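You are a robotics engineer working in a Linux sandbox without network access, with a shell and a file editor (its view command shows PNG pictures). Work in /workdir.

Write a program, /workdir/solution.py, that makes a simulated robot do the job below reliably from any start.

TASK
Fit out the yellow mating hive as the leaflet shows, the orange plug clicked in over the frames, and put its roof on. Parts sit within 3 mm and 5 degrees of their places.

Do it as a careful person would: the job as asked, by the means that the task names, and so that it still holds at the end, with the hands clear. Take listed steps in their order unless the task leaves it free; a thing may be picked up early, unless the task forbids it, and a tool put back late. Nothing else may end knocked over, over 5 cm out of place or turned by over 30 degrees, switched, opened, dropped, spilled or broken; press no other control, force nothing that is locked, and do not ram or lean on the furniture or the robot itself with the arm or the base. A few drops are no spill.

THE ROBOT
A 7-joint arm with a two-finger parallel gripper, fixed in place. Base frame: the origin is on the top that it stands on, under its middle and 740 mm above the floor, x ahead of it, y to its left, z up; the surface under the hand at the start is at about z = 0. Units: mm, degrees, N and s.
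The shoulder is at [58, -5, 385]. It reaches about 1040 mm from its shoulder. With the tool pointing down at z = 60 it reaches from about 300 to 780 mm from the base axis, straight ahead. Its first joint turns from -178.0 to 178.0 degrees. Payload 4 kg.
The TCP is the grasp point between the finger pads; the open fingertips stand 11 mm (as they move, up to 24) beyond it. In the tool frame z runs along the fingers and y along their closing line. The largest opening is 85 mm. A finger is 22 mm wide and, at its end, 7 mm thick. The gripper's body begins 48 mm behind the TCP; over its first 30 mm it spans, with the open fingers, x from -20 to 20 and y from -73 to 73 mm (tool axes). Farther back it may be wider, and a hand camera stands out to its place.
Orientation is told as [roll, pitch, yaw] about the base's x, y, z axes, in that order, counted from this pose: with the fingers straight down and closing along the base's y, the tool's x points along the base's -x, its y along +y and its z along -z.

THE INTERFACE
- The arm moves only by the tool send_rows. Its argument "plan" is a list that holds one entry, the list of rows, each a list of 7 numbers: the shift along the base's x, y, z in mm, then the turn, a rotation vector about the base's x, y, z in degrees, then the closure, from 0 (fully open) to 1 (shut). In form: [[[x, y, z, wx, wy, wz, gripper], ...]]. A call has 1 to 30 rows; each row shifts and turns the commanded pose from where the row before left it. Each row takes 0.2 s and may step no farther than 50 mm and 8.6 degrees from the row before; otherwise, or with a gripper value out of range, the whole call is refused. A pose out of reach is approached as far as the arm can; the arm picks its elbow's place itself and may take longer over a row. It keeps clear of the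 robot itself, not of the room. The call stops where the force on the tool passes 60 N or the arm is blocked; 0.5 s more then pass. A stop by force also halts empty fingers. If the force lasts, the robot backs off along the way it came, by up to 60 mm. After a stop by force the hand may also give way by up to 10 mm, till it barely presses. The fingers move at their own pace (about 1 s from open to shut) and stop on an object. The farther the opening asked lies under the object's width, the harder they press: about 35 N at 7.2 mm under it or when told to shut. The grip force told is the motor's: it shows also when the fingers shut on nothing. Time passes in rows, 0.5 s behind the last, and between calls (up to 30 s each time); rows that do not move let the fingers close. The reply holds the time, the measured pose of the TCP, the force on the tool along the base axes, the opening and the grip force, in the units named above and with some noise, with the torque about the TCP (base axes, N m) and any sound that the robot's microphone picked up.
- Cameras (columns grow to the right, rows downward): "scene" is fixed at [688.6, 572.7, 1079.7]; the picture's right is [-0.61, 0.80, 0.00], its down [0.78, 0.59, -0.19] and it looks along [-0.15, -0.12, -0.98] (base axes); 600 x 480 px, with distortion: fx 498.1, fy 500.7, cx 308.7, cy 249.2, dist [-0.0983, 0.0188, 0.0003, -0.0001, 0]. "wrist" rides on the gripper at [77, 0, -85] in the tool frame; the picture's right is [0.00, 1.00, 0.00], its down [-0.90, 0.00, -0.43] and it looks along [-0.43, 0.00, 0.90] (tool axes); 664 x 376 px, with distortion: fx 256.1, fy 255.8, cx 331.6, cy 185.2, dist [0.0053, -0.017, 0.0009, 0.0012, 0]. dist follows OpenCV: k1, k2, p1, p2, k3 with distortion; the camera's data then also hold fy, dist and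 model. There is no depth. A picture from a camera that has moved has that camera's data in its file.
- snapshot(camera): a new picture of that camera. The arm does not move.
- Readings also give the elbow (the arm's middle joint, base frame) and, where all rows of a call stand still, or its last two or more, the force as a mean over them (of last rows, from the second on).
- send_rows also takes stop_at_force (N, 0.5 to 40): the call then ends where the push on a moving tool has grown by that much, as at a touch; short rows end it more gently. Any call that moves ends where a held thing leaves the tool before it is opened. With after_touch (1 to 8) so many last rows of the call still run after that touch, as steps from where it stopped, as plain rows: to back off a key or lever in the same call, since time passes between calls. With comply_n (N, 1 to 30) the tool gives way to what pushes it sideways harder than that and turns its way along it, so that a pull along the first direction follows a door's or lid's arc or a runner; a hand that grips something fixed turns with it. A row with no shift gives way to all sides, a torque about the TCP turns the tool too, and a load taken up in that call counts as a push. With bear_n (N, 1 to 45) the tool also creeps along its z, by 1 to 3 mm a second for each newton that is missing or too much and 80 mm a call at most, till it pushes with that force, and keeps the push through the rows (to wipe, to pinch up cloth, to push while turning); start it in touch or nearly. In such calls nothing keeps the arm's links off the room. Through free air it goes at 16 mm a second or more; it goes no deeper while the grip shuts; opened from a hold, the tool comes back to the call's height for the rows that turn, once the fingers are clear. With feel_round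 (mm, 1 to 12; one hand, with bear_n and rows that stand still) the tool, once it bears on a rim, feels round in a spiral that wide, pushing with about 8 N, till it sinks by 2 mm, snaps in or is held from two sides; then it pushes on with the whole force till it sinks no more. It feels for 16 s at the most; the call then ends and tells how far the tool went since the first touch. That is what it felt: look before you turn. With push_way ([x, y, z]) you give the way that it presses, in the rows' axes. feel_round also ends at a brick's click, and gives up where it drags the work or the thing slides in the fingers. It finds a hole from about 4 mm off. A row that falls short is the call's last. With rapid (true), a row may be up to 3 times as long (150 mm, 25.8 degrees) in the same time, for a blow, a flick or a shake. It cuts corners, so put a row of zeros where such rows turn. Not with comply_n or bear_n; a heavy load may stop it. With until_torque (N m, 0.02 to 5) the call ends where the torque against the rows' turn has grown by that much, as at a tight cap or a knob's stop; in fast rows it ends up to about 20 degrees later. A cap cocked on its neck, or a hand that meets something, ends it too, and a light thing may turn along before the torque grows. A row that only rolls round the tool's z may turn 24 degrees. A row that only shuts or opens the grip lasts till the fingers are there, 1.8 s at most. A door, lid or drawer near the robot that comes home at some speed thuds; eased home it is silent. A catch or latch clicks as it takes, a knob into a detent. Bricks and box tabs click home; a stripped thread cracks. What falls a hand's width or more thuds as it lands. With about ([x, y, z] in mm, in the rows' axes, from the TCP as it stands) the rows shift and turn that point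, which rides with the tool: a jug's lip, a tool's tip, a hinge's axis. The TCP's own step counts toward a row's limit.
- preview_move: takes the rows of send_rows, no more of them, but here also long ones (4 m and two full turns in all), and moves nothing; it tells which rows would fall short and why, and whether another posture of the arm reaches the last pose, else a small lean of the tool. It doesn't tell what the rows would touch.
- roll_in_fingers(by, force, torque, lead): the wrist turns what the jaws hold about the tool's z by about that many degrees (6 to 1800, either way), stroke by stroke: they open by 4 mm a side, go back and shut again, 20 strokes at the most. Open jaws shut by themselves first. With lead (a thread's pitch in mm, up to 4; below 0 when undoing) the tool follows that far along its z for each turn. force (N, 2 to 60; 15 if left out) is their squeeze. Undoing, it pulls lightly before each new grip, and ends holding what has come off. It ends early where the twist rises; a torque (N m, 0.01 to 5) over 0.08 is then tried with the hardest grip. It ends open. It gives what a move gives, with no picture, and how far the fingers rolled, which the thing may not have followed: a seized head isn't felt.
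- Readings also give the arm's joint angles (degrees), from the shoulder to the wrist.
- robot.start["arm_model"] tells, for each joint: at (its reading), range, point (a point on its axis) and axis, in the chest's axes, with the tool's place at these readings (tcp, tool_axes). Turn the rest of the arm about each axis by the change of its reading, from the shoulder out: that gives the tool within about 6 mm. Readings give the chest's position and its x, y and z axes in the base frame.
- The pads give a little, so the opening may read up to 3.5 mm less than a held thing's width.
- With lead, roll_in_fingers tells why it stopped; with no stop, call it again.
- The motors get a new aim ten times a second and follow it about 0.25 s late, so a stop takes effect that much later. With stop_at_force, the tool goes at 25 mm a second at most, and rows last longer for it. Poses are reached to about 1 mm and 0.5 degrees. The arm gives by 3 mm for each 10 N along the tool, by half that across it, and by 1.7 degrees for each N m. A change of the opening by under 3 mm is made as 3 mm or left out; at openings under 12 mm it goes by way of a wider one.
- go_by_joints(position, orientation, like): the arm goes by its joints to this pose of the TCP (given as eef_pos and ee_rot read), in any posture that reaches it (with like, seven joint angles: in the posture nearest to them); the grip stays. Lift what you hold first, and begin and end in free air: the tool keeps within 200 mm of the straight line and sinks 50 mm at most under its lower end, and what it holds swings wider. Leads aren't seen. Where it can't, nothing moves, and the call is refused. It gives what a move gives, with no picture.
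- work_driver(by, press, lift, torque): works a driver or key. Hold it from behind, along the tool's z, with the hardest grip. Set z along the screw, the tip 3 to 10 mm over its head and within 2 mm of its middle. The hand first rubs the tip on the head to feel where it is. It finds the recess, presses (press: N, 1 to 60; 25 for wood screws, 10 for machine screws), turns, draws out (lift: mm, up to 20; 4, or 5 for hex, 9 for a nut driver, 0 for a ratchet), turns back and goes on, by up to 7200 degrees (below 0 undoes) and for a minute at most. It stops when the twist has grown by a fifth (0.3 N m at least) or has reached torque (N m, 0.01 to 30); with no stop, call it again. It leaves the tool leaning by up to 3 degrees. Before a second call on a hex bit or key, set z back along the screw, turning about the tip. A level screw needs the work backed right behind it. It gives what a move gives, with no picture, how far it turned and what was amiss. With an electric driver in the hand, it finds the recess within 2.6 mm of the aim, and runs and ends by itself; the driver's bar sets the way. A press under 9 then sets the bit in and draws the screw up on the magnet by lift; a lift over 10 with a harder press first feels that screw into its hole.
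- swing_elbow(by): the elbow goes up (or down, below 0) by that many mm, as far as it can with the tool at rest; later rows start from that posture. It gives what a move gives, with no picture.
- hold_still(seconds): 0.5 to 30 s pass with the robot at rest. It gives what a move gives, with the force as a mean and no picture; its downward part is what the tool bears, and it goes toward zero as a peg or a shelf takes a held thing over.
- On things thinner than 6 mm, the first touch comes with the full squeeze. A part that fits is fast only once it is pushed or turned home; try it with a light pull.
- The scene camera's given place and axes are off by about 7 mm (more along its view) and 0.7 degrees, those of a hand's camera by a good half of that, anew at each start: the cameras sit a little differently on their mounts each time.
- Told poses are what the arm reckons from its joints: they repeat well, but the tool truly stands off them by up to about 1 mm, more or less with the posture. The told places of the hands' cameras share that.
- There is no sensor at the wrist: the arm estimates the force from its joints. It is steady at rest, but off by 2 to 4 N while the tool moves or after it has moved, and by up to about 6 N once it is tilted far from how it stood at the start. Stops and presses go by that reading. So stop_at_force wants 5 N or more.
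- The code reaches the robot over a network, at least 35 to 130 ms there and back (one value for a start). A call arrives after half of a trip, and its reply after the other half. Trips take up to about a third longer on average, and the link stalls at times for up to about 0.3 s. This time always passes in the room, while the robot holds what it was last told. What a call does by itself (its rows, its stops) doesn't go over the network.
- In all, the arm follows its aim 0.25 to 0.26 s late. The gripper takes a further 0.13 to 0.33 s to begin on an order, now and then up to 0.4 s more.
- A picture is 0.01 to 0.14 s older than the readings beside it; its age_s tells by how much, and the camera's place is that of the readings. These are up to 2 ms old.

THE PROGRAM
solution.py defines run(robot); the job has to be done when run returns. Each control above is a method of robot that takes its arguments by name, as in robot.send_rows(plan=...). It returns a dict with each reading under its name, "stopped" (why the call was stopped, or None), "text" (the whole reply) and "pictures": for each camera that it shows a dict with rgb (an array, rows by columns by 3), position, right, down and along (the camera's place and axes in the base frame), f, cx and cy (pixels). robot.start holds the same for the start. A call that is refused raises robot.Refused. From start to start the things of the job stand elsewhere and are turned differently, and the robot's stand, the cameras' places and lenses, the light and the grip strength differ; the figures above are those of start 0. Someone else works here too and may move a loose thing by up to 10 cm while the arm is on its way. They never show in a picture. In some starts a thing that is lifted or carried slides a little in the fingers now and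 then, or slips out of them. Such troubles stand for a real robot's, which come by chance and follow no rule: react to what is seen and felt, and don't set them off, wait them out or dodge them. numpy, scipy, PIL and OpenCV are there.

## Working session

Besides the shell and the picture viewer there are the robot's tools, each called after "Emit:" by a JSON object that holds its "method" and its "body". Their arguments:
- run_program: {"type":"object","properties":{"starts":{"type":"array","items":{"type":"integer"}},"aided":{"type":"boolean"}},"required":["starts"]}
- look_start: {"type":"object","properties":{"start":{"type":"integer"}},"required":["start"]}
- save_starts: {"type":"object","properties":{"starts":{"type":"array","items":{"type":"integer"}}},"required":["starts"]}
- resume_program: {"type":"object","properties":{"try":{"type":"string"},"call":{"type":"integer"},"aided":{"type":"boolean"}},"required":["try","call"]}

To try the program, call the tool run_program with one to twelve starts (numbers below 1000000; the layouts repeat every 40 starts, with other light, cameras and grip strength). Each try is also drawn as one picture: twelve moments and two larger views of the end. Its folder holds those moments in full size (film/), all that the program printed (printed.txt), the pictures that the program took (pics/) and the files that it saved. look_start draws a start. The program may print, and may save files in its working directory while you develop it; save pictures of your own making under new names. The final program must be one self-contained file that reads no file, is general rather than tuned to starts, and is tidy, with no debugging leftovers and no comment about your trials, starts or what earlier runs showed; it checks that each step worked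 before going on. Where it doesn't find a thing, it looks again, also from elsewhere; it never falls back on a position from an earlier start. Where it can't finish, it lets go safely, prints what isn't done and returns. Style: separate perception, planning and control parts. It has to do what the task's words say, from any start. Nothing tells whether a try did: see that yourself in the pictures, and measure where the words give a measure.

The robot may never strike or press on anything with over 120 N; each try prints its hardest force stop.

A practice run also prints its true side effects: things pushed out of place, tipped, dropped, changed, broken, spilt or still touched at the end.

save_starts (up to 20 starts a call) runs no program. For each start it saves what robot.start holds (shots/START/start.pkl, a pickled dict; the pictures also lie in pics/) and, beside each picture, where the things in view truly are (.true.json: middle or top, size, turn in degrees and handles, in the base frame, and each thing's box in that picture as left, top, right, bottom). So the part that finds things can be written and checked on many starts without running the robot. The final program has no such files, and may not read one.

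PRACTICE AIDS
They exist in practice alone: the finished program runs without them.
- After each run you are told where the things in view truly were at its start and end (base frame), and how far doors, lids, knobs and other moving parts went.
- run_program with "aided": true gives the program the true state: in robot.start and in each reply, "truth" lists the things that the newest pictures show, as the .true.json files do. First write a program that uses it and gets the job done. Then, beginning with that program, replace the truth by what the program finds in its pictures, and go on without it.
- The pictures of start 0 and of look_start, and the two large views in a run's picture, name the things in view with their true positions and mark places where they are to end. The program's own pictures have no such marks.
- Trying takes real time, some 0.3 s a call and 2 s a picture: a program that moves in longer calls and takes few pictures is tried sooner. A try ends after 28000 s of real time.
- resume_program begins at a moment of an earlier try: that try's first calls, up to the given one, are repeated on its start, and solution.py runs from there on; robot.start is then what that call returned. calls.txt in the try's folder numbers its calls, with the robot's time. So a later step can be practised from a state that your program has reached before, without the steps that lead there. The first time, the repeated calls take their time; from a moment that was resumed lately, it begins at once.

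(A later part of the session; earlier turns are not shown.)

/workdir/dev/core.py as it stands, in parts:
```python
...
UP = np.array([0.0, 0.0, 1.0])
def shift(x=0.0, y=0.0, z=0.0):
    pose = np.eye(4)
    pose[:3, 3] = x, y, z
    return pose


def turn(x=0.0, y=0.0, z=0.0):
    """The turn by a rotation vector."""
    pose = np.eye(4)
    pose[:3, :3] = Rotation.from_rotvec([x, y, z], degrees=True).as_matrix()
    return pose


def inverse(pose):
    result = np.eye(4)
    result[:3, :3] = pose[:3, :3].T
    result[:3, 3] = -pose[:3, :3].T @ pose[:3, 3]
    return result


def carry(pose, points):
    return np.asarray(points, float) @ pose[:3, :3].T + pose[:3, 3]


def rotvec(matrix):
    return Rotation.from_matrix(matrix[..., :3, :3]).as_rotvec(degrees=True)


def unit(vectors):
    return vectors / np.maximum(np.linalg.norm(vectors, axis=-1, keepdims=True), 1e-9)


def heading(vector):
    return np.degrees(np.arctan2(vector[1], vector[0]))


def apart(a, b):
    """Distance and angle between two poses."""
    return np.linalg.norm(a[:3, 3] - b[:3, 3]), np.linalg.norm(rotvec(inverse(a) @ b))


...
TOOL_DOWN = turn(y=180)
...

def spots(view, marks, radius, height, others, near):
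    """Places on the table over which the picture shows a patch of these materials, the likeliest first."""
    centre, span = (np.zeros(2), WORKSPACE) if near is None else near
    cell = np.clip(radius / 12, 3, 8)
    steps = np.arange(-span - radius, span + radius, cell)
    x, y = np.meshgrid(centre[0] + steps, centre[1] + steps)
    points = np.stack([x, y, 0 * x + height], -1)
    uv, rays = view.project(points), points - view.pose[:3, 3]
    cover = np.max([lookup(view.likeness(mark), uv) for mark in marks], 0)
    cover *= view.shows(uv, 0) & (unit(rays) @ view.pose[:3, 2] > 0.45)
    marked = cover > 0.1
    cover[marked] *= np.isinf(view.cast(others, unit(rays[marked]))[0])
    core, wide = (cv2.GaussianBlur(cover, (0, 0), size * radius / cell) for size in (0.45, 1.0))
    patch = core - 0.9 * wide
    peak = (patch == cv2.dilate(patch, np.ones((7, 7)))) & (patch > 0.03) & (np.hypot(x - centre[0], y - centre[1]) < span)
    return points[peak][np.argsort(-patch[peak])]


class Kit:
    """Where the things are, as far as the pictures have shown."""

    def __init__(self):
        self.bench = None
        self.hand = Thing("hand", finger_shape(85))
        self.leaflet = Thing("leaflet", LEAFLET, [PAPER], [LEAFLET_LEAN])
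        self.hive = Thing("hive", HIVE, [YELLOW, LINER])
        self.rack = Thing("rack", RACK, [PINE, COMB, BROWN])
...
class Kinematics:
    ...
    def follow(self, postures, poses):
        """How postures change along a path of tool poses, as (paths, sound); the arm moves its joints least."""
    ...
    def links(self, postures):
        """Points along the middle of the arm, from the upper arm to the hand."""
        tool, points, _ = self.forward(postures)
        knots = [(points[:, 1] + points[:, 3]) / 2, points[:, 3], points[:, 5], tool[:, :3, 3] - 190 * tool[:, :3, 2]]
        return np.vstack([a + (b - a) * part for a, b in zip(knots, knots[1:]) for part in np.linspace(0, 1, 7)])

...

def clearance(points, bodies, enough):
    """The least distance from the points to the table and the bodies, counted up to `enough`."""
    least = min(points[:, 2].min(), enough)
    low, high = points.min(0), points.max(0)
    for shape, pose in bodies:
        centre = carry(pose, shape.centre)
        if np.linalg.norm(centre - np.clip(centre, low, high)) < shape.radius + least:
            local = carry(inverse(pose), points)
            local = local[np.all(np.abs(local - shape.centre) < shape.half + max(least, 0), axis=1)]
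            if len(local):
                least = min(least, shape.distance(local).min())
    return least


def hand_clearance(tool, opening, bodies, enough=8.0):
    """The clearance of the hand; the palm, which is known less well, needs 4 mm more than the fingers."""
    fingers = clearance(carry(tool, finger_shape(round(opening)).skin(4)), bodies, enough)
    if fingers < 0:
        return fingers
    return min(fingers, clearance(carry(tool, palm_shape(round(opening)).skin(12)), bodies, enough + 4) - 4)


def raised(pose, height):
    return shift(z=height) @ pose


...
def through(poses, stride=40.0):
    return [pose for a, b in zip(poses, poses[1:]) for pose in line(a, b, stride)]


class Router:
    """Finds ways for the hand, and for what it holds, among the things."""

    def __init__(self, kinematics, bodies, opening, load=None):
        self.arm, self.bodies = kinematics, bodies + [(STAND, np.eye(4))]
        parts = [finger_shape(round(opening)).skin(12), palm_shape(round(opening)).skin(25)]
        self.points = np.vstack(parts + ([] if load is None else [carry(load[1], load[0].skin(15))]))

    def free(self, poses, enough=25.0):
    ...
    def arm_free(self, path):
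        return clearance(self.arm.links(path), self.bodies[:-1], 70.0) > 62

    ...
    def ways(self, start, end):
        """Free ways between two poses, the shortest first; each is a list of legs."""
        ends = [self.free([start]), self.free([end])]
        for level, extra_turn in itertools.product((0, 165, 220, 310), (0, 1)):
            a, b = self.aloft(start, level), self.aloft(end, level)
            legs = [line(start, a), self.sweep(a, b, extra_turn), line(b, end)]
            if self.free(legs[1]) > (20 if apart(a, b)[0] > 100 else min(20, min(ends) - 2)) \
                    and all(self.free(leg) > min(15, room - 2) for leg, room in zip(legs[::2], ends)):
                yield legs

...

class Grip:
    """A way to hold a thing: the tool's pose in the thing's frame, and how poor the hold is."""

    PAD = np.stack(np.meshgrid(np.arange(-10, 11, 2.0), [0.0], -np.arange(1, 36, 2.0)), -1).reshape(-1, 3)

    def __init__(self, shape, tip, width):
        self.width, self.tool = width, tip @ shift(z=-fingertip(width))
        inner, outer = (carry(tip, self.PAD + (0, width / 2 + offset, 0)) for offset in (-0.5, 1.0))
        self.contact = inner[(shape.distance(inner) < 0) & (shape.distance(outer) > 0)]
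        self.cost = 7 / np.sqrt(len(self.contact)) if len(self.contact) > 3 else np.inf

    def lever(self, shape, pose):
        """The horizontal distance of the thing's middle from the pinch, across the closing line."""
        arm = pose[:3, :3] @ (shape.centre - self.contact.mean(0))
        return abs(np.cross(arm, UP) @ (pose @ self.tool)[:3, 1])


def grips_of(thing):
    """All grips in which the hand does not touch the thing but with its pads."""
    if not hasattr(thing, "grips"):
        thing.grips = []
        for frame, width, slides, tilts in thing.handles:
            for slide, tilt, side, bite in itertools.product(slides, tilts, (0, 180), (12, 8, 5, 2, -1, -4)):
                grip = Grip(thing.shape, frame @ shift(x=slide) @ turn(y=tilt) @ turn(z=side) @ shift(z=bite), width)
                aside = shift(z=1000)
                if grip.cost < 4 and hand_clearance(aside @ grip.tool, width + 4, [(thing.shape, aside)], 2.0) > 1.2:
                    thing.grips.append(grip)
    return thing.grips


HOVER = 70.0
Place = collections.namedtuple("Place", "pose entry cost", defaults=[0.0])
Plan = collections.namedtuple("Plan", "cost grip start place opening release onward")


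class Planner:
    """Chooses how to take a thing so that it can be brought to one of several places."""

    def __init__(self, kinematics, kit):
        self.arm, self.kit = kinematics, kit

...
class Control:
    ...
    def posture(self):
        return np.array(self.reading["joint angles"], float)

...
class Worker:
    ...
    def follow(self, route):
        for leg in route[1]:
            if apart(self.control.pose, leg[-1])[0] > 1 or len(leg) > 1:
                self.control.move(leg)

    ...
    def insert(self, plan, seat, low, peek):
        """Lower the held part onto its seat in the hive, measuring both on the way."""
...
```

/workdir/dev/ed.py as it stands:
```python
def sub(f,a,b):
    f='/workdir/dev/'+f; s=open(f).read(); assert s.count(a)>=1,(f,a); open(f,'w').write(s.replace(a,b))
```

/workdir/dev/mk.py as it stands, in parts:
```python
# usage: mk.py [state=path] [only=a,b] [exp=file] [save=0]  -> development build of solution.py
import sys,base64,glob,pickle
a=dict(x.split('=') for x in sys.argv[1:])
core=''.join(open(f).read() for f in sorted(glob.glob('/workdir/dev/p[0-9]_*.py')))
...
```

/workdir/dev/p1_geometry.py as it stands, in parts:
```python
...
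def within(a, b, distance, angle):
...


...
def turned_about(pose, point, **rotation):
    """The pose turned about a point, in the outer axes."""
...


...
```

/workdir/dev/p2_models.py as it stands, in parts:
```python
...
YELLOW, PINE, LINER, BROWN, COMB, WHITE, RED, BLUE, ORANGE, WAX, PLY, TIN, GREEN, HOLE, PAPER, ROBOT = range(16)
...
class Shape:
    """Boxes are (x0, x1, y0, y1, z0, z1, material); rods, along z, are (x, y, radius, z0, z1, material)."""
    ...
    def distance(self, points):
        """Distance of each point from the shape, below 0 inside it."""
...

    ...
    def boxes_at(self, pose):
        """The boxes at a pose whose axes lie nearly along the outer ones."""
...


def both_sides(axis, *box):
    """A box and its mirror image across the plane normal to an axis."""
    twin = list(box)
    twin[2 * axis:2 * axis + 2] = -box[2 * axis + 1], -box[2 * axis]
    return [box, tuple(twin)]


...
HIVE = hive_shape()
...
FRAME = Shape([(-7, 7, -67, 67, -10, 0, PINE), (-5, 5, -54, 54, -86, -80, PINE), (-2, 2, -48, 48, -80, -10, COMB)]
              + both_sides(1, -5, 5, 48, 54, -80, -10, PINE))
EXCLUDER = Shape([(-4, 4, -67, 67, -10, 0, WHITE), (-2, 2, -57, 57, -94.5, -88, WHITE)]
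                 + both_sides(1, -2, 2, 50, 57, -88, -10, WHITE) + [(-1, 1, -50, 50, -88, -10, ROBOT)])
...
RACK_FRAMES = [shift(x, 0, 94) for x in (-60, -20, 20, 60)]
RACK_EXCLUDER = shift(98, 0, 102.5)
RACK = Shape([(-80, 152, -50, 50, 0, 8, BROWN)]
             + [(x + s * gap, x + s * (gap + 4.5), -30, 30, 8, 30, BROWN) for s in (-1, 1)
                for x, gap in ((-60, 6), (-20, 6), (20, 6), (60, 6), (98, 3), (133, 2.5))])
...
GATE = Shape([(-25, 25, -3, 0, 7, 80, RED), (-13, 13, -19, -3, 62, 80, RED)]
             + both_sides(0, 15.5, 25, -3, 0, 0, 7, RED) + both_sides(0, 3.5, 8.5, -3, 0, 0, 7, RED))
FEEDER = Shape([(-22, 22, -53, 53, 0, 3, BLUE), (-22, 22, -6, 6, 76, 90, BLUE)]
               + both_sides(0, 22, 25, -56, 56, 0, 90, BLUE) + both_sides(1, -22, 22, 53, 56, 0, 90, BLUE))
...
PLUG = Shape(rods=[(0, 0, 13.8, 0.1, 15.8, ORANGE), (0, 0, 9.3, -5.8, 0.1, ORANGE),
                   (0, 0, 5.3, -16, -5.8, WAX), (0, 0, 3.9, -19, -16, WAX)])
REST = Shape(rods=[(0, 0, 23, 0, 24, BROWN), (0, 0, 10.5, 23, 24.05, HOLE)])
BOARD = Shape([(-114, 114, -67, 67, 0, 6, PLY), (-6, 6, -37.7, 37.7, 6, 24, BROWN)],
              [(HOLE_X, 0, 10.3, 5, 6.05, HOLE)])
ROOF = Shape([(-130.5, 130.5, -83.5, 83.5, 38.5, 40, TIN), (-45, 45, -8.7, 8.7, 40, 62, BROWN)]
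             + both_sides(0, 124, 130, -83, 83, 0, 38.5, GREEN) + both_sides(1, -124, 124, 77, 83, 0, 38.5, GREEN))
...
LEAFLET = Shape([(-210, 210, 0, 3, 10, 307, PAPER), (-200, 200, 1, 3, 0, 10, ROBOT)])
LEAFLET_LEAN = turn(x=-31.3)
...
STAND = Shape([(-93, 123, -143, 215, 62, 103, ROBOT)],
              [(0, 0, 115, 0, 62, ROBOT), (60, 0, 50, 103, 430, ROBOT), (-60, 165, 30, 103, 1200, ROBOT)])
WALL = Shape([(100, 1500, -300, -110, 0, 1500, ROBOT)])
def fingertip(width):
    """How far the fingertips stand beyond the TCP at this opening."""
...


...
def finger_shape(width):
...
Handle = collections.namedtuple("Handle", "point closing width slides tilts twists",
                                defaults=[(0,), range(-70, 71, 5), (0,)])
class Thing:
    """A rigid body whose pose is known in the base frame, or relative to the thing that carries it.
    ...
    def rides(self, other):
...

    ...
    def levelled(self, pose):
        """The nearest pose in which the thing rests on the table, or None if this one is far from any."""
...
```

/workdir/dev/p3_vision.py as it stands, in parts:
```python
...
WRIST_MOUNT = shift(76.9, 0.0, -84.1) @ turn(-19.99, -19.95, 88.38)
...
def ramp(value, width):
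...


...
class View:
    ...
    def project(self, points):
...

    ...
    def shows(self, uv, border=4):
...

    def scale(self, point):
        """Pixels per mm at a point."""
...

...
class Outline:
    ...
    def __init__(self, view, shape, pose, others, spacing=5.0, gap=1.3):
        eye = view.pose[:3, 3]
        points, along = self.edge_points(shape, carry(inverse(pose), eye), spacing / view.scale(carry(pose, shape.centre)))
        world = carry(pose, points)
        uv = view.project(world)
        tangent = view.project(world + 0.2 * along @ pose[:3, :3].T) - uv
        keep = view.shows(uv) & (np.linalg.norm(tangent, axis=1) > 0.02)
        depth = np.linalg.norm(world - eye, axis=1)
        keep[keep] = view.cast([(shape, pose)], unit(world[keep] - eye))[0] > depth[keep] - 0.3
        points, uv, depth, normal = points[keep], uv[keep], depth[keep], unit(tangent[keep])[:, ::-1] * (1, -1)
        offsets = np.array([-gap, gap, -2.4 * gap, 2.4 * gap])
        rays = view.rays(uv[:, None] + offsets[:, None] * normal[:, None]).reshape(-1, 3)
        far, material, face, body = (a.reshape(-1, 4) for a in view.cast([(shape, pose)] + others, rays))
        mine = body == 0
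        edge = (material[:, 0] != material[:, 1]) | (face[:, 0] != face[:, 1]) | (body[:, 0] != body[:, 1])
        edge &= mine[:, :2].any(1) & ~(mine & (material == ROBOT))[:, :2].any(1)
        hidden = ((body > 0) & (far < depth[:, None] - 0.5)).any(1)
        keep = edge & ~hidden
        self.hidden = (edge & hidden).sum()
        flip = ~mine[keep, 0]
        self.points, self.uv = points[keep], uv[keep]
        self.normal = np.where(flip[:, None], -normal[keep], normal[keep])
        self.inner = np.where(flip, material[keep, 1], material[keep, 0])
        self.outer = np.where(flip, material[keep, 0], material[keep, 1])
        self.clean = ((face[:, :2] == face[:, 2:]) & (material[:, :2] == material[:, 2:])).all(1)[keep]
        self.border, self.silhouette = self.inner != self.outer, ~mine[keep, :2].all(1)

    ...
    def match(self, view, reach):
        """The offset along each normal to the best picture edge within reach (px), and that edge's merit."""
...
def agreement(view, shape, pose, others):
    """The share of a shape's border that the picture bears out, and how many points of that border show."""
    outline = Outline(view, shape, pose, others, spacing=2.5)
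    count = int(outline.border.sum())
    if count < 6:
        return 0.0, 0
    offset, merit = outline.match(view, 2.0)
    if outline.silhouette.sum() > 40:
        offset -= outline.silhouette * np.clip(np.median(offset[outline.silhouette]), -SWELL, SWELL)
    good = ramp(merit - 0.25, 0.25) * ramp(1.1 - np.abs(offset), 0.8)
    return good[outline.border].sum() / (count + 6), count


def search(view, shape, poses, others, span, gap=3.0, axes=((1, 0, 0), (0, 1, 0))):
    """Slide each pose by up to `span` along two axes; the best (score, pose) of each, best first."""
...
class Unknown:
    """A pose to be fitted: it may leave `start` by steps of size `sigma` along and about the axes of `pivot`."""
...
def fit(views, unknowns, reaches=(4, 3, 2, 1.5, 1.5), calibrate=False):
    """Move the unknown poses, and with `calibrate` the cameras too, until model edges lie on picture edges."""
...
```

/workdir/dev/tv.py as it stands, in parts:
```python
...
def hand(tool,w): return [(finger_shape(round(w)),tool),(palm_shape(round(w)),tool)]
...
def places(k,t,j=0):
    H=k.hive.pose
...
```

```bash
cd /workdir/dev; python - <<'E'
from ed import sub
# clearance belongs with the shapes
s=open('p5_planning.py').read()
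a=s.index('def clearance('); b=s.index('def hand_clearance('); clear=s[a:b]; s=s[:a]+s[b:]
a=s.index('def raised('); b=s.index('class Router:'); s=s[:a]+s[b:]
s=s[:s.index('class Grip:')]
s=s.replace('self.arm, self.bodies = kinematics, bodies + [(STAND, np.eye(4))]','self.arm, self.bodies = kinematics, bodies')
s=s.replace('''        return clearance(self.arm.links(path), self.bodies[:-1], 70.0) > 62''','''        return clearance(self.arm.links(path), [body for body in self.bodies if body[0] is not STAND], 70.0) > 62''')
s=s.replace('(0, 165, 220, 310)','(0, 137, 175, 230, 310)')
s+='''class Grip:
    """A way to hold a thing: the tool's pose in the thing's frame, before and after the fingers close."""

    PAD = np.stack(np.meshgrid(np.arange(-10, 11, 2.0), [0.0], -np.arange(1, 36, 2.0)), -1).reshape(-1, 3)

    def __init__(self, shape, tip, width, twist):
        self.width, self.twist, self.tool = width, twist, tip @ shift(z=-fingertip(width))
        touching = np.ones(len(self.PAD), bool)
        for side in (-1, 1):
            inner, outer = (carry(tip, self.PAD + (0, side * (width / 2 + offset), 0)) for offset in (-0.5, 1.0))
            touching &= (shape.distance(inner) < 0) & (shape.distance(outer) > 0)
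        self.pinch = carry(tip, self.PAD[touching].mean(0) if touching.any() else np.zeros(3))
        self.cost = 7 / np.sqrt(touching.sum()) + abs(twist) / 8 if touching.sum() > 3 else np.inf
        self.before = turned_about(self.tool, self.pinch, z=twist)
        self.lever = shape.centre - self.pinch

    def poorness(self, *poses):
        """A cost for small pads and for the torque of the thing's weight about the closing line in these poses."""
        return self.cost + max(abs(np.cross(self.lever, pose[2, :3]) @ self.tool[:3, 1]) for pose in poses) / 15


@functools.lru_cache(None)
def grips_of(shape, handles):
    """All grips in which the hand touches the shape with its pads alone."""
    grips, aside = [], shift(z=1000)
    for handle in handles:
        frame = shift(*handle.point) @ {"x": turn(z=90), "y": turn(), "z": turn(x=90)}[handle.closing] @ TOOL_DOWN
        for slide, tilt, side, bite in itertools.product(handle.slides, handle.tilts, (0, 180), (12, 8, 5, 2, -1, -4)):
            tip = frame @ shift(x=slide) @ turn(y=tilt) @ turn(z=side) @ shift(z=bite)
            grip = Grip(shape, tip, handle.width, 0)
            if grip.cost < 4 and hand_clearance(aside @ grip.tool, grip.width + 4, [(shape, aside)], 2.0) > 1.2:
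                grips += [Grip(shape, tip, handle.width, twist) if twist else grip for twist in handle.twists]
    return grips


HOVER = 70.0
SLANTS = [carry(turn(z=yaw), (1, 0, 1)) for yaw in range(0, 360, 45)]

# A held thing is brought to `entry` mm over its place, and measured again `low` mm over it.
Place = collections.namedtuple("Place", "pose entry low cost", defaults=[30.0, 8.0, 0.0])
# The hand comes and goes with this opening along `way`, a vector that rises by 1.
Room = collections.namedtuple("Room", "cost opening way")
Plan = collections.namedtuple("Plan", "cost grip start place taking leaving onward")


class Planner:
    """Chooses how to take a thing so that it can be brought to one of several places."""

    def __init__(self, kinematics, kit):
        self.arm, self.kit = kinematics, kit

    @staticmethod
    def lifts(thing, start, bodies):
        """The ways, as (cost, way), along which a thing can be lifted from where it is."""
        skin, own = carry(start, thing.shape.skin(6)), start[:3, 2] / max(start[2, 2], 0.1)
        ways = [(0.0, own)] * int(0.9 < start[2, 2] < 0.999) + [(0.0, UP)] + [(1.5, way) for way in SLANTS]
        enough = min(clearance(skin + UP, bodies, 1.0), 1.0) - 1.5
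        free = [(cost, way) for cost, way in ways
                if all(clearance(skin + height * way, bodies, 1.0) > enough for height in (6, 15, 30, 50, HOVER))]
        return free or ways[:1]

    @staticmethod
    def room(tool, width, margins, bodies, own, ways=((0.0, UP),)):
        """The best room for the hand to come to a tool pose round the body `own`, or to leave it."""
        best, shut = Room(np.inf, None, UP), hand_clearance(tool, width, bodies)
        for margin in margins if shut >= 0.8 else ():
            opening = min(width + 2 * margin, 85)
            least = min(shut, hand_clearance(tool, opening, bodies))
            for cost, way in ways if least >= 0.8 else ():
                stroke = (raised(tool, height, way) for height in (0, 12, 30, 50, HOVER))
                if all(hand_clearance(pose, opening, bodies + [own], 1.0) >= 0.8 for pose in stroke):
                    cost += 2 / least + 1.5 / margin
                    best = Room(cost, opening, way) if cost < best.cost else best
                    break
            if least > 5 and best.opening:
                break
        return best

    def taking(self, thing, start, grip, bodies, ways):
        """The room for picking a thing up; a twisted grip also needs room for the thing to turn."""
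        for share in (0.5, 1.0) if grip.twist else ():
            turned = start @ turned_about(np.eye(4), grip.pinch, z=share * grip.twist)
            if clearance(carry(turned, thing.shape.skin(15)) + 4 * UP, bodies, 4.0) < 3:
                return Room(np.inf, None, UP)
        margins = (30, 20) if grip.twist else (9, 6, 4, 2.5)
        return self.room(start @ grip.before, grip.width, margins, bodies, (thing.shape, start), ways)

    def leaving(self, thing, place, grip, bodies):
        return self.room(place.pose @ grip.tool, grip.width, (6, 4, 2.5), bodies, (thing.shape, place.pose))

    def ease(self, tools, height):
        """A cost for how near the limits of reach a vertical stroke above each tool pose lies."""
        slack = np.minimum(self.arm.slack(tools), self.arm.slack(raised(tools, height)))
        cost = 6 / (np.abs(slack) + 6) + 0.8 * (1 + tools[..., 2, 2])
        return np.where((slack < 0) | (tools[..., 2, 2] > -0.3), np.inf, cost)

    def stroke(self, tool, top, router):
        """The postures in which the arm can go down to a tool pose, and up again."""
        paths, sound = self.arm.follow(self.arm.postures(top), through([top, tool, top]))
        return np.array([path[0] for path in paths[sound] if router.arm_free(path)]).reshape(-1, 7)

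    def carrying(self, thing, grip, pick, way, place, bodies):
        """A cost for the arm's postures from the pick to the place, and the way if it needs no change of posture."""
        router = Router(self.arm, bodies, grip.width, (thing.shape, inverse(grip.tool)))
        put, hover = place.pose @ grip.tool, raised(pick, HOVER, way)
        postures = self.stroke(pick, hover, router)
        if not len(postures) or not len(self.stroke(put, raised(put, place.entry), router)):
            return np.inf, []
        route = router.route(postures, hover, raised(put, place.entry), [put])
        return (2.5, []) if route is None else (min(route[0] / 4, 2.0), sum(route[1], []) + [put])

    def plan(self, thing, start, places, grips):
        """The best plan to bring a thing from a pose to one of the places with one of the grips, or None."""
        bodies = self.kit.obstacles(thing)
        costs = np.array([self.ease(place.pose @ np.array([grip.tool for grip in grips]), place.entry) + place.cost
                          for place in places])
        costs += self.ease(start @ np.array([grip.before for grip in grips]), HOVER)
        costs += [grip.poorness(start, places[0].pose) for grip in grips]
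        ways, rooms, plans = self.lifts(thing, start, bodies), {}, []
        for index, number in zip(*np.unravel_index(np.argsort(costs, axis=None), costs.shape)):
            cost, grip, place = costs[index, number], grips[number], places[index]
            best = min((plan.cost for plan in plans), default=np.inf)
            if cost + 1.0 >= best or len(plans) > 12:
                break
            taking = rooms[number] = rooms.get(number) or self.taking(thing, start, grip, bodies, ways)
            if cost + taking.cost < best:
                leaving = self.leaving(thing, place, grip, bodies)
                cost += taking.cost + leaving.cost
                if cost < best:
                    strain, onward = self.carrying(thing, grip, start @ grip.before, taking.way, place, bodies)
                    if strain < np.inf:
                        plans.append(Plan(cost + strain, grip, start, place, taking, leaving, onward))
        return min(plans, key=lambda plan: plan.cost, default=None)

    @staticmethod
    def spread(grips, pose, rate):
        """For each turn of the hand the best grip that `rate` finds usable, with its cost."""
        found = {}
        for grip in sorted(grips, key=lambda grip: grip.poorness(pose)):
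            kind = tuple(np.round(grip.before[:3, :3], 2).flat)
            if kind not in found:
                cost = grip.cost + rate(grip)
                found.update({kind: (grip, cost)} if cost < np.inf else {})
        return [grip for grip, _ in found.values()], np.array([cost for _, cost in found.values()])

    def takers(self, thing, start, grips):
        """A spread of the grips with which a thing can be picked up, and their costs."""
        bodies = self.kit.obstacles(thing)
        ways = self.lifts(thing, start, bodies)

        def rate(grip):
            cost = self.ease(start @ grip.before, HOVER)
            return cost + self.taking(thing, start, grip, bodies, ways).cost if cost < np.inf else cost
        return self.spread(grips, start, rate)

    def givers(self, thing, places, grips):
        """A spread of the grips with which a thing can be put in one of the places, and their costs."""
        bodies = self.kit.obstacles(thing)

        def rate(grip):
            costs = [self.ease(place.pose @ grip.tool, place.entry) + place.cost for place in places]
            costs = (costs[i] + self.leaving(thing, places[i], grip, bodies).cost
                     for i in np.argsort(costs)[:5] if costs[i] < np.inf)
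            return next((cost for cost in costs if cost < np.inf), np.inf)
        return self.spread([grip for grip in grips if not grip.twist], places[0].pose, rate)

    def stage(self, thing, start, places, grips):
        """A plan that lays a thing down on the table where one of the grips can take it to a place, or None."""
        givers = self.givers(thing, places, grips)
        takers = self.takers(thing, start, grips_of(thing.shape, thing.handles))
        if not givers[0] or not takers[0]:
            return None
        centre, steps = thing.shape.centre, np.arange(-520, 521, 40)
        sites = carry(start, centre)[:2] + np.array(list(itertools.product(steps, steps)))
        sites = [site for site in sites if self.kit.on_bench(site, 0.5 * thing.shape.radius + 10)]
        turns = [turn(z=yaw) @ shift(*-carry(rest, centre)[:2]) @ rest @ twin
                 for rest in thing.rests for twin in thing.twins for yaw in range(0, 360, 20)]
        poses = (np.array([shift(*site) for site in sites])[:, None] @ np.array(turns)).reshape(-1, 4, 4)
        costs = np.linalg.norm((poses - start)[:, :3] @ np.r_[centre, 1], axis=1) / 500
        costs += np.linalg.norm(rotvec(poses @ inverse(start)), axis=1) / 300
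        for spread, cost in (takers, givers):
            eases = np.array([self.ease(poses @ grip.tool, HOVER) for grip in spread])
            costs += np.sort(eases + cost[:, None], axis=0)[:3].mean(0)
        bodies, skin, plans, tried = self.kit.obstacles(thing), thing.shape.skin(20), [], []
        for pose in poses[np.argsort(costs)[:np.isfinite(costs).sum()]]:
            if clearance(carry(pose, skin) * (1, 1, 0.5) + 25 * UP, bodies, 25.0) < 22 \\
                    or any(within(pose, other, 50, 30) for other in tried):
                continue
            tried.append(pose)
            second = self.plan(thing, pose, places, givers[0])
            first = second and self.plan(thing, start, [Place(pose)], takers[0])
            if first:
                plans.append(first._replace(cost=first.cost + second.cost))
            if len(plans) >= 5 or len(tried) > 150:
                break
        return min(plans, key=lambda plan: plan.cost, default=None)

    def vantages(self, target, distance, pose, earlier=()):
        """Tool poses from which the wrist camera sees a point anew; those near the given pose come first."""
        bodies, options, gaze = self.kit.obstacles(self.kit.hand), [], unit(np.array([-0.25, 0, 1]))
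        for yaw, tilt in itertools.product(range(0, 360, 20), (-15, 0, 15, 30, 45, 60)):
            tool = turn(z=yaw) @ turn(y=tilt) @ TOOL_DOWN
            sight = tool[:3, :3] @ gaze
            tool[:3, 3] = target - distance * sight - tool[:3, :3] @ WRIST_MOUNT[:3, 3]
            if self.arm.slack(tool) > 5:
                beam = target - np.linspace(0.3, 1, 20)[:, None] * distance * sight
                cost = apart(tool, pose)[1] / 150 + 3 * (1 + sight[2]) + 20 / self.arm.slack(tool)
                cost += sum(2 * (apart(tool, other)[1] < 55) + 2 * (other[:3, :3] @ gaze @ sight > 0.92)
                            for other in earlier)
                options.append((cost + 2 * (clearance(beam, bodies, 25.0) < 20), tool))
        options.sort(key=lambda option: option[0])
        return [tool for _, tool in options if hand_clearance(tool, 85, bodies, 30.0) >= 25]

    def pokes(self, point, pose):
        """Tool poses in which the shut fingertips bear on a point from above; the easiest come first."""
        bodies, options = self.kit.obstacles(self.kit.hand), []
        for yaw, tilt in itertools.product(range(0, 360, 20), range(-40, 41, 10)):
            edge = shift(-11 * np.sign(tilt), 0, -fingertip(0))
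            tool = shift(*point) @ turn(z=yaw) @ TOOL_DOWN @ turn(y=-tilt) @ edge
            cost = self.ease(tool, 40) + abs(tilt) / 20 + apart(tool, pose)[1] / 200
            if cost < np.inf and hand_clearance(raised(tool, 5), 0, bodies) > 3:
                options.append((cost, tool))
        return [tool for _, tool in sorted(options, key=lambda option: option[0])]
'''
open('p5_planning.py','w').write(s)
sub('p2_models.py','def both_sides(',clear+'def both_sides(')
sub('p3_vision.py','''        self.points, self.uv = points[keep], uv[keep]
''','''        self.points, self.uv, self.scale = points[keep], uv[keep], view.focal[0] / depth[keep]
''')
sub('p3_vision.py','''    offset, merit = outline.match(view, 2.0)
    if''','''    tolerance = np.maximum(0.55 * outline.scale, 1.1 if view.tool is None or view.camera.calibrated else 2.2)
    offset, merit = outline.match(view, round(min(tolerance.max() + 0.9, 3)))
    if''')
sub('p3_vision.py','ramp(1.1 - np.abs(offset), 0.8)','ramp(tolerance - np.abs(offset), 0.8)')
s=open('p4_kit.py').read()
spots=s[s.index('def spots('):s.index('class Kit:')]
s='''

# How far a pose may be off, along and about the axes.
FLAT = (12, 12, 0.05, 0.02, 0.02, 8)
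ON_TABLE = (12, 12, 0.6, 0.2, 0.2, 8)  # as the arm's own errors make it seem
IN_SLOT = (2, 3, 2, 2, 2, 2)
IN_HAND = (0.5, 0.7, 1.5, 0.4, 3, 0.4)
SLIPPED = (4, 0.7, 6, 0.5, 6, 0.5)
ADRIFT = (8, 8, 8, 8, 8, 8)
WORKSPACE = 1150

# A fitted pose, the share of its border that the pictures bear out, and how many points of that border show.
Fit = collections.namedtuple("Fit", "share count pose")
NO_FIT = Fit(0.0, 0, None)


def best_of(fits):
    return max(fits, key=lambda found: found.share * found.count ** 0.25, default=NO_FIT)


'''+spots+'''def bar_handles(width):
    """A hanging part is taken across its top bar, or by a lug when it lies flat."""
    return [Handle((0, 0, -5), "x", width, (0, -25, 25))] + [
        Handle((0, y, -5), "z", 10, (0, -6, 6), range(0, 360, 10)) for y in (-61, 61)]


class Kit:
    """Where the things are, as far as the pictures have shown."""

    def __init__(self):
        self.bench = None
        self.hand = Thing("hand", finger_shape(85))
        self.leaflet = Thing("leaflet", LEAFLET, [PAPER], [LEAFLET_LEAN])
        self.hive = Thing("hive", HIVE, [YELLOW, LINER])
        self.rack = Thing("rack", RACK, [PINE, COMB, BROWN])
        self.rest = Thing("plug rest", REST, [BROWN], period=0)
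        self.gate = Thing("gate", GATE, [RED], [turn(x=75.56), turn(x=-90)], handles=[
            Handle((0, -1.5, 76), "x", 50, tilts=range(-60, 61, 5)),
            Handle((0, -1.5, 55), "x", 50, tilts=range(-110, 111, 10)),
            Handle((0, -1.5, 15), "x", 50, tilts=range(40, 321, 10)),
            Handle((0, -12, 72), "x", 26, tilts=range(-90, 91, 10)),
            Handle((0, -1.5, 40), "z", 80, tilts=range(0, 360, 20))])
        self.feeder = Thing("feeder", FEEDER, [BLUE], [turn(), turn(y=90), turn(x=90)], 180, [
            Handle((0, 0, 83), "y", 12), Handle((0, 0, 70), "x", 50, (-35, 35), range(-110, 111, 10))])
        self.excluder = Thing("excluder", EXCLUDER, [WHITE], [turn(y=88.64), turn(x=96.75)], 180, bar_handles(8))
        self.frames = [Thing(f"frame {number}", FRAME, [PINE, COMB], [turn(y=88.5), turn(x=99.7), turn()], 180,
                             bar_handles(14)) for number in (1, 2, 3, 4)]
        twists = (0, -12, 12, -24, 24)
        self.board = Thing("crown board", BOARD, [PLY], handles=[
            Handle((0, 0, 17), "x", 12, (0, -22, 22), twists=twists), Handle((0, 0, 17), "y", 76)])
        self.plug = Thing("plug", PLUG, [ORANGE], [turn(y=90), turn(y=62), turn(y=180)], 0, [
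            Handle((0, 0, 9), "y", 27.5, tilts=range(-180, 180, 5))])
        self.roof = Thing("roof", ROOF, [BROWN], period=180, handles=[
            Handle((0, 0, 53), "y", 18, (0, -18, 18, -34, 34), twists=twists)])
        self.slotted = self.frames + [self.excluder]
        for thing, place in zip(self.slotted, RACK_FRAMES + [RACK_EXCLUDER]):
            thing.carrier, thing.local = self.rack, place
        self.things = [self.hive, self.feeder, self.board, self.rack, self.roof, self.leaflet, self.gate, self.plug,
                       self.rest, self.excluder] + self.frames

    def bodies(self, *without):
        """Shape and pose of all known things but these and what they carry."""
        return [(thing.shape, thing.pose) for thing in self.things
                if thing.known and not any(thing is other or thing.rides(other) for other in without)]

    def obstacles(self, *without):
        """The bodies, the robot's stand, and the wall, which runs behind the robot and the leaflet."""
        fixed = [(STAND, np.eye(4))]
        if self.leaflet.known:
            top = carry(self.leaflet.pose, (0, 0, 307))
            mirrored = np.cross(top, self.hive.centre)[2] < 0
            fixed.append((WALL, turn(z=heading(top)) @ (shift(z=1500) @ turn(x=180) if mirrored else turn())))
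        return self.bodies(*without) + fixed

    def loose(self):
        return [thing for thing in self.things if thing.carrier is None]

    def mark_bench(self):
        """Note the stretch of the bench that the things stand on: it is sure to bear a part."""
        feet = np.vstack([carry(pose, shape.skin(20)) for shape, pose in self.bodies()] + [[(60, 0, 0)]])
        self.bench = cv2.convexHull(feet[feet[:, 2] < 12, :2].astype(np.float32))

    def on_bench(self, site, margin):
        return cv2.pointPolygonTest(self.bench, (float(site[0]), float(site[1])), True) > margin

    def laden(self, thing):
        """The shape of a thing together with what it carries."""
        load = [box for other in self.things if other.carrier is thing for box in other.shape.boxes_at(other.local)]
        return Shape(thing.shape.boxes + load, thing.shape.rods) if load else thing.shape

    def overlaps(self, thing, pose, depth):
        """Whether a thing in this pose would reach deeper than that into others, or into the table."""
        return clearance(carry(pose, thing.shape.skin(10)), self.bodies(thing), 0.0) < -depth

    # ---- fitting near a given pose

    def unknown(self, thing, sigma, pose):
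        pivot = shift(*carry(pose, thing.shape.centre))
        if thing.carrier is self.hand:
            pivot = self.hand.pose @ shift(z=15) @ turn(y=heading(self.hand.pose[2, [2, 0]]))
        elif thing.carrier is not None:
            pivot[:3, :3] = thing.carrier.pose[:3, :3]
        others = [(other.shape, other.pose) for other in self.things if other.known and other is not thing]
        return Unknown(thing.shape, pose, pivot, sigma, others)

    def refit(self, views, thing, sigma, pose):
        unknown = self.unknown(thing, sigma, pose)
        fit(views, [unknown], (4, 3, 2, 1.5) if views[0].tool is None else (6, 4, 3, 2, 1.5))
        shares, counts = np.array([agreement(view, thing.shape, unknown.pose, unknown.others + view.robot)
                                   for view in views]).T
        return Fit(shares @ counts / max(counts.sum(), 1), counts.sum(), unknown.pose)

    def calibrate(self, views):
        """Fit the cameras' errors together with the pose of the hive, which these pictures show."""
        unknown = self.unknown(self.hive, FLAT, self.hive.pose)
        fit(views, [unknown], (8, 6, 4, 3, 2, 1.5), calibrate=True)
        self.hive.pose = unknown.pose
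        for view in views:
            view.camera.calibrated = True

    def track(self, view, thing):
        """Bring a thing's pose up to date. True if seen, False if it has gone, None if the picture does not tell."""
        level, close = thing.levelled(thing.pose) if thing.carrier is None else None, view.tool is not None
        if level is not None:
            found = self.refit([view], thing, table_doubt(view), level)
        else:
            found = self.refit([view], thing, IN_SLOT, thing.pose) if close else NO_FIT
        if found.count < 25:
            return None
        if found.share < 0.6:
            other = self.shake(view, thing, thing.pose) if level is None else \\
                self.find(view, thing, (thing.centre[:2], 150), level)
            if other.share > max(found.share + 0.1, 0.55) and other.count > 0.6 * found.count:
                found = other
            elif found.share < 0.45:
                return None if found.share > 0.3 else False
        if close or not np.less(thing.offset(found.pose, thing.pose), (7, 15)).all():
            thing.pose, thing.sure = found.pose, close
        return True

    def gauge(self, view, part):
        """Measure how a part sits in the fingers; whether it shows there."""
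        found = self.refit([view], part, IN_HAND, part.pose)
        if found.share < 0.6:
            tool = self.hand.pose
            turned = [tool @ turned_about(part.local, (0, 0, 15), y=angle) for angle in range(-60, 61, 4)]
            guesses = search(view, part.shape, turned, self.bodies(part) + view.robot, 24, 3.0, tool[:3, [0, 2]].T)
            other = best_of(self.refit([view], part, SLIPPED, guess) for _, guess in guesses[:5])
            found = other if other.share > found.share + 0.1 else found
        if found.share >= 0.35:
            part.pose = found.pose
        return found.share >= 0.35

    # ---- searching

    def shake(self, view, thing, pose):
        """The best fit of a thing that may lean or have slid from a pose."""
        leaning = [pose @ turned_about(np.eye(4), thing.shape.centre, y=angle) for angle in range(-20, 21, 5)]
        guesses = search(view, thing.shape, leaning, self.bodies(thing) + view.robot, 20, 2.0)
        fits = [self.refit([view], thing, IN_SLOT, guess) for _, guess in guesses]
        return best_of(found for found in fits if not self.overlaps(thing, found.pose, 3.0))

    def find(self, view, thing, near=None, like=None):
        """The best fit of a thing on the table, `near` (place, radius) or anywhere, turned `like` a pose or anyhow."""
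        shape, others = self.laden(thing), self.bodies(thing) + view.robot
        marked = np.isin(shape.material, thing.marks)
        low, high = shape.low[marked].min(0), shape.high[marked].max(0)
        middle, radius = (low + high) / 2, np.linalg.norm(np.sort(high - low)[1:]) / 2
        step = np.clip(800 / shape.radius, 4, 20)
        turns = [turn(z=yaw) @ like for yaw in step * np.arange(-(50 // step), 50 // step + 1)] if like is not None else [
            turn(z=yaw) @ rest for rest in thing.rests
            for yaw in np.arange(0, max(thing.period, 1) if abs(rest[2, 2]) > 0.99 else 360, step)]
        turns, fits = [shift(*-carry(pose, middle)[:2]) @ pose for pose in turns], []
        for spot in spots(view, thing.marks, radius, carry(turns[0], middle)[2], others, near)[:8]:
            gap, tried = np.clip(0.06 * shape.radius * view.scale(spot), 1.3, 2.5), []
            for _, pose in search(view, shape, shift(*spot[:2]) @ np.array(turns), others, 0.5 * radius + 5, gap):
                if len(tried) < 4 and all(thing.offset(pose, other)[1] > 25 for other in tried):
                    tried.append(pose)
                    unknown = Unknown(shape, pose, shift(*carry(pose, shape.centre)), table_doubt(view), others)
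                    fit([view], [unknown], (5, 4, 3, 2, 1.5))
                    share, count = agreement(view, shape, unknown.pose, others)
                    framed = view.shows(view.project(carry(unknown.pose, shape.skin(20)))).mean()
                    fits.append(Fit(share * min(1.0, 0.5 + framed), count, unknown.pose))
            if best_of(fits).share > 0.65:
                break
        return best_of(fits)

    def spot(self, view, thing, near=None):
        """Search the table for a thing, by default all round the hive; whether it was found."""
        if near is None and self.hive.known and thing is not self.hive:
            near = self.hive.centre[:2], 520 if thing is self.leaflet else 700
        found = self.find(view, thing, near)
        if found.share > 0.5:
            thing.pose, thing.sure = found.pose, False
        return found.share > 0.5

    def update(self, view):
        """Look for all things on the table in a picture of the whole bench."""
        for thing in self.loose():
            if self.track(view, thing) is False if thing.known else thing.last is None:
                thing.sure = False
                self.spot(view, thing)

    def recover(self, views, thing, hints):
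        """Search close pictures for a part that has fallen, also where the hints say; whether it was found."""
        near = carry(thing.last, thing.shape.centre)[:2], 200
        guesses = [self.find(view, thing, near) for view in views]
        guesses += [self.shake(view, thing, hint) for view in views for hint in hints]
        fits = [self.refit(views, thing, IN_SLOT, guess.pose) for guess in guesses if guess.share > 0.4]
        found = best_of(found for found in fits if not self.overlaps(thing, found.pose, 3.0))
        if found.share > 0.55:
            thing.pose, thing.sure = found.pose, True
        return found.share > 0.55
'''
s=s.replace('def best_of(','''def table_doubt(view):
    return ON_TABLE if view.tool is not None and view.camera.calibrated else FLAT


def best_of(''')
open('p4_kit.py','w').write(s)
E
python mk.py; python - <<'E'
import os; os.chdir('/workdir/dev')
import sys; sys.path.insert(0,'.')
from core import *
import time
k=Kit()
for t in k.things[:11]:
    t0=time.time(); g=grips_of(t.shape,t.handles); print(t.name,len(g),f'{time.time()-t0:.1f}s', [ (carry(r,t.shape.skin(3))[:,2]<0.15).sum() for r in t.rests], [np.ptp(carry(r,t.shape.skin(3))[carry(r,t.shape.skin(3))[:,2]<0.15],axis=0).round(1)[:2] for r in t.rests])
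E
```

```text
hive 0 0.0s [np.int64(4490)] [array([242., 178.])]
feeder 524 0.7s [np.int64(770), np.int64(1209), np.int64(558)] [array([ 50., 112.]), array([ 90., 112.]), array([50., 90.])]
crown board 2920 1.7s [np.int64(3542)] [array([228., 134.])]
rack 0 0.0s [np.int64(2765)] [array([232., 100.])]
roof 5140 3.6s [np.int64(842)] [array([260., 166.])]
leaflet 0 0.0s [np.int64(135)] [array([400.,   0.])]
gate 978 1.1s [np.int64(26), np.int64(530)] [array([50., 64.]), array([50., 80.])]
plug 806 0.7s [np.int64(7), np.int64(1), np.int64(28)] [array([15.7,  0. ]), array([0., 0.]), array([27.6, 27.6])]
plug rest 0 0.0s [np.int64(48)] [array([46., 46.])]
excluder 984 2.6s [np.int64(255), np.int64(4)] [array([ 89.5, 134. ]), array([8., 0.])]
frame 1 1134 2.7s [np.int64(212), np.int64(6), np.int64(185)] [array([ 81., 134.]), array([14.,  0.]), array([ 10., 108.])]
```

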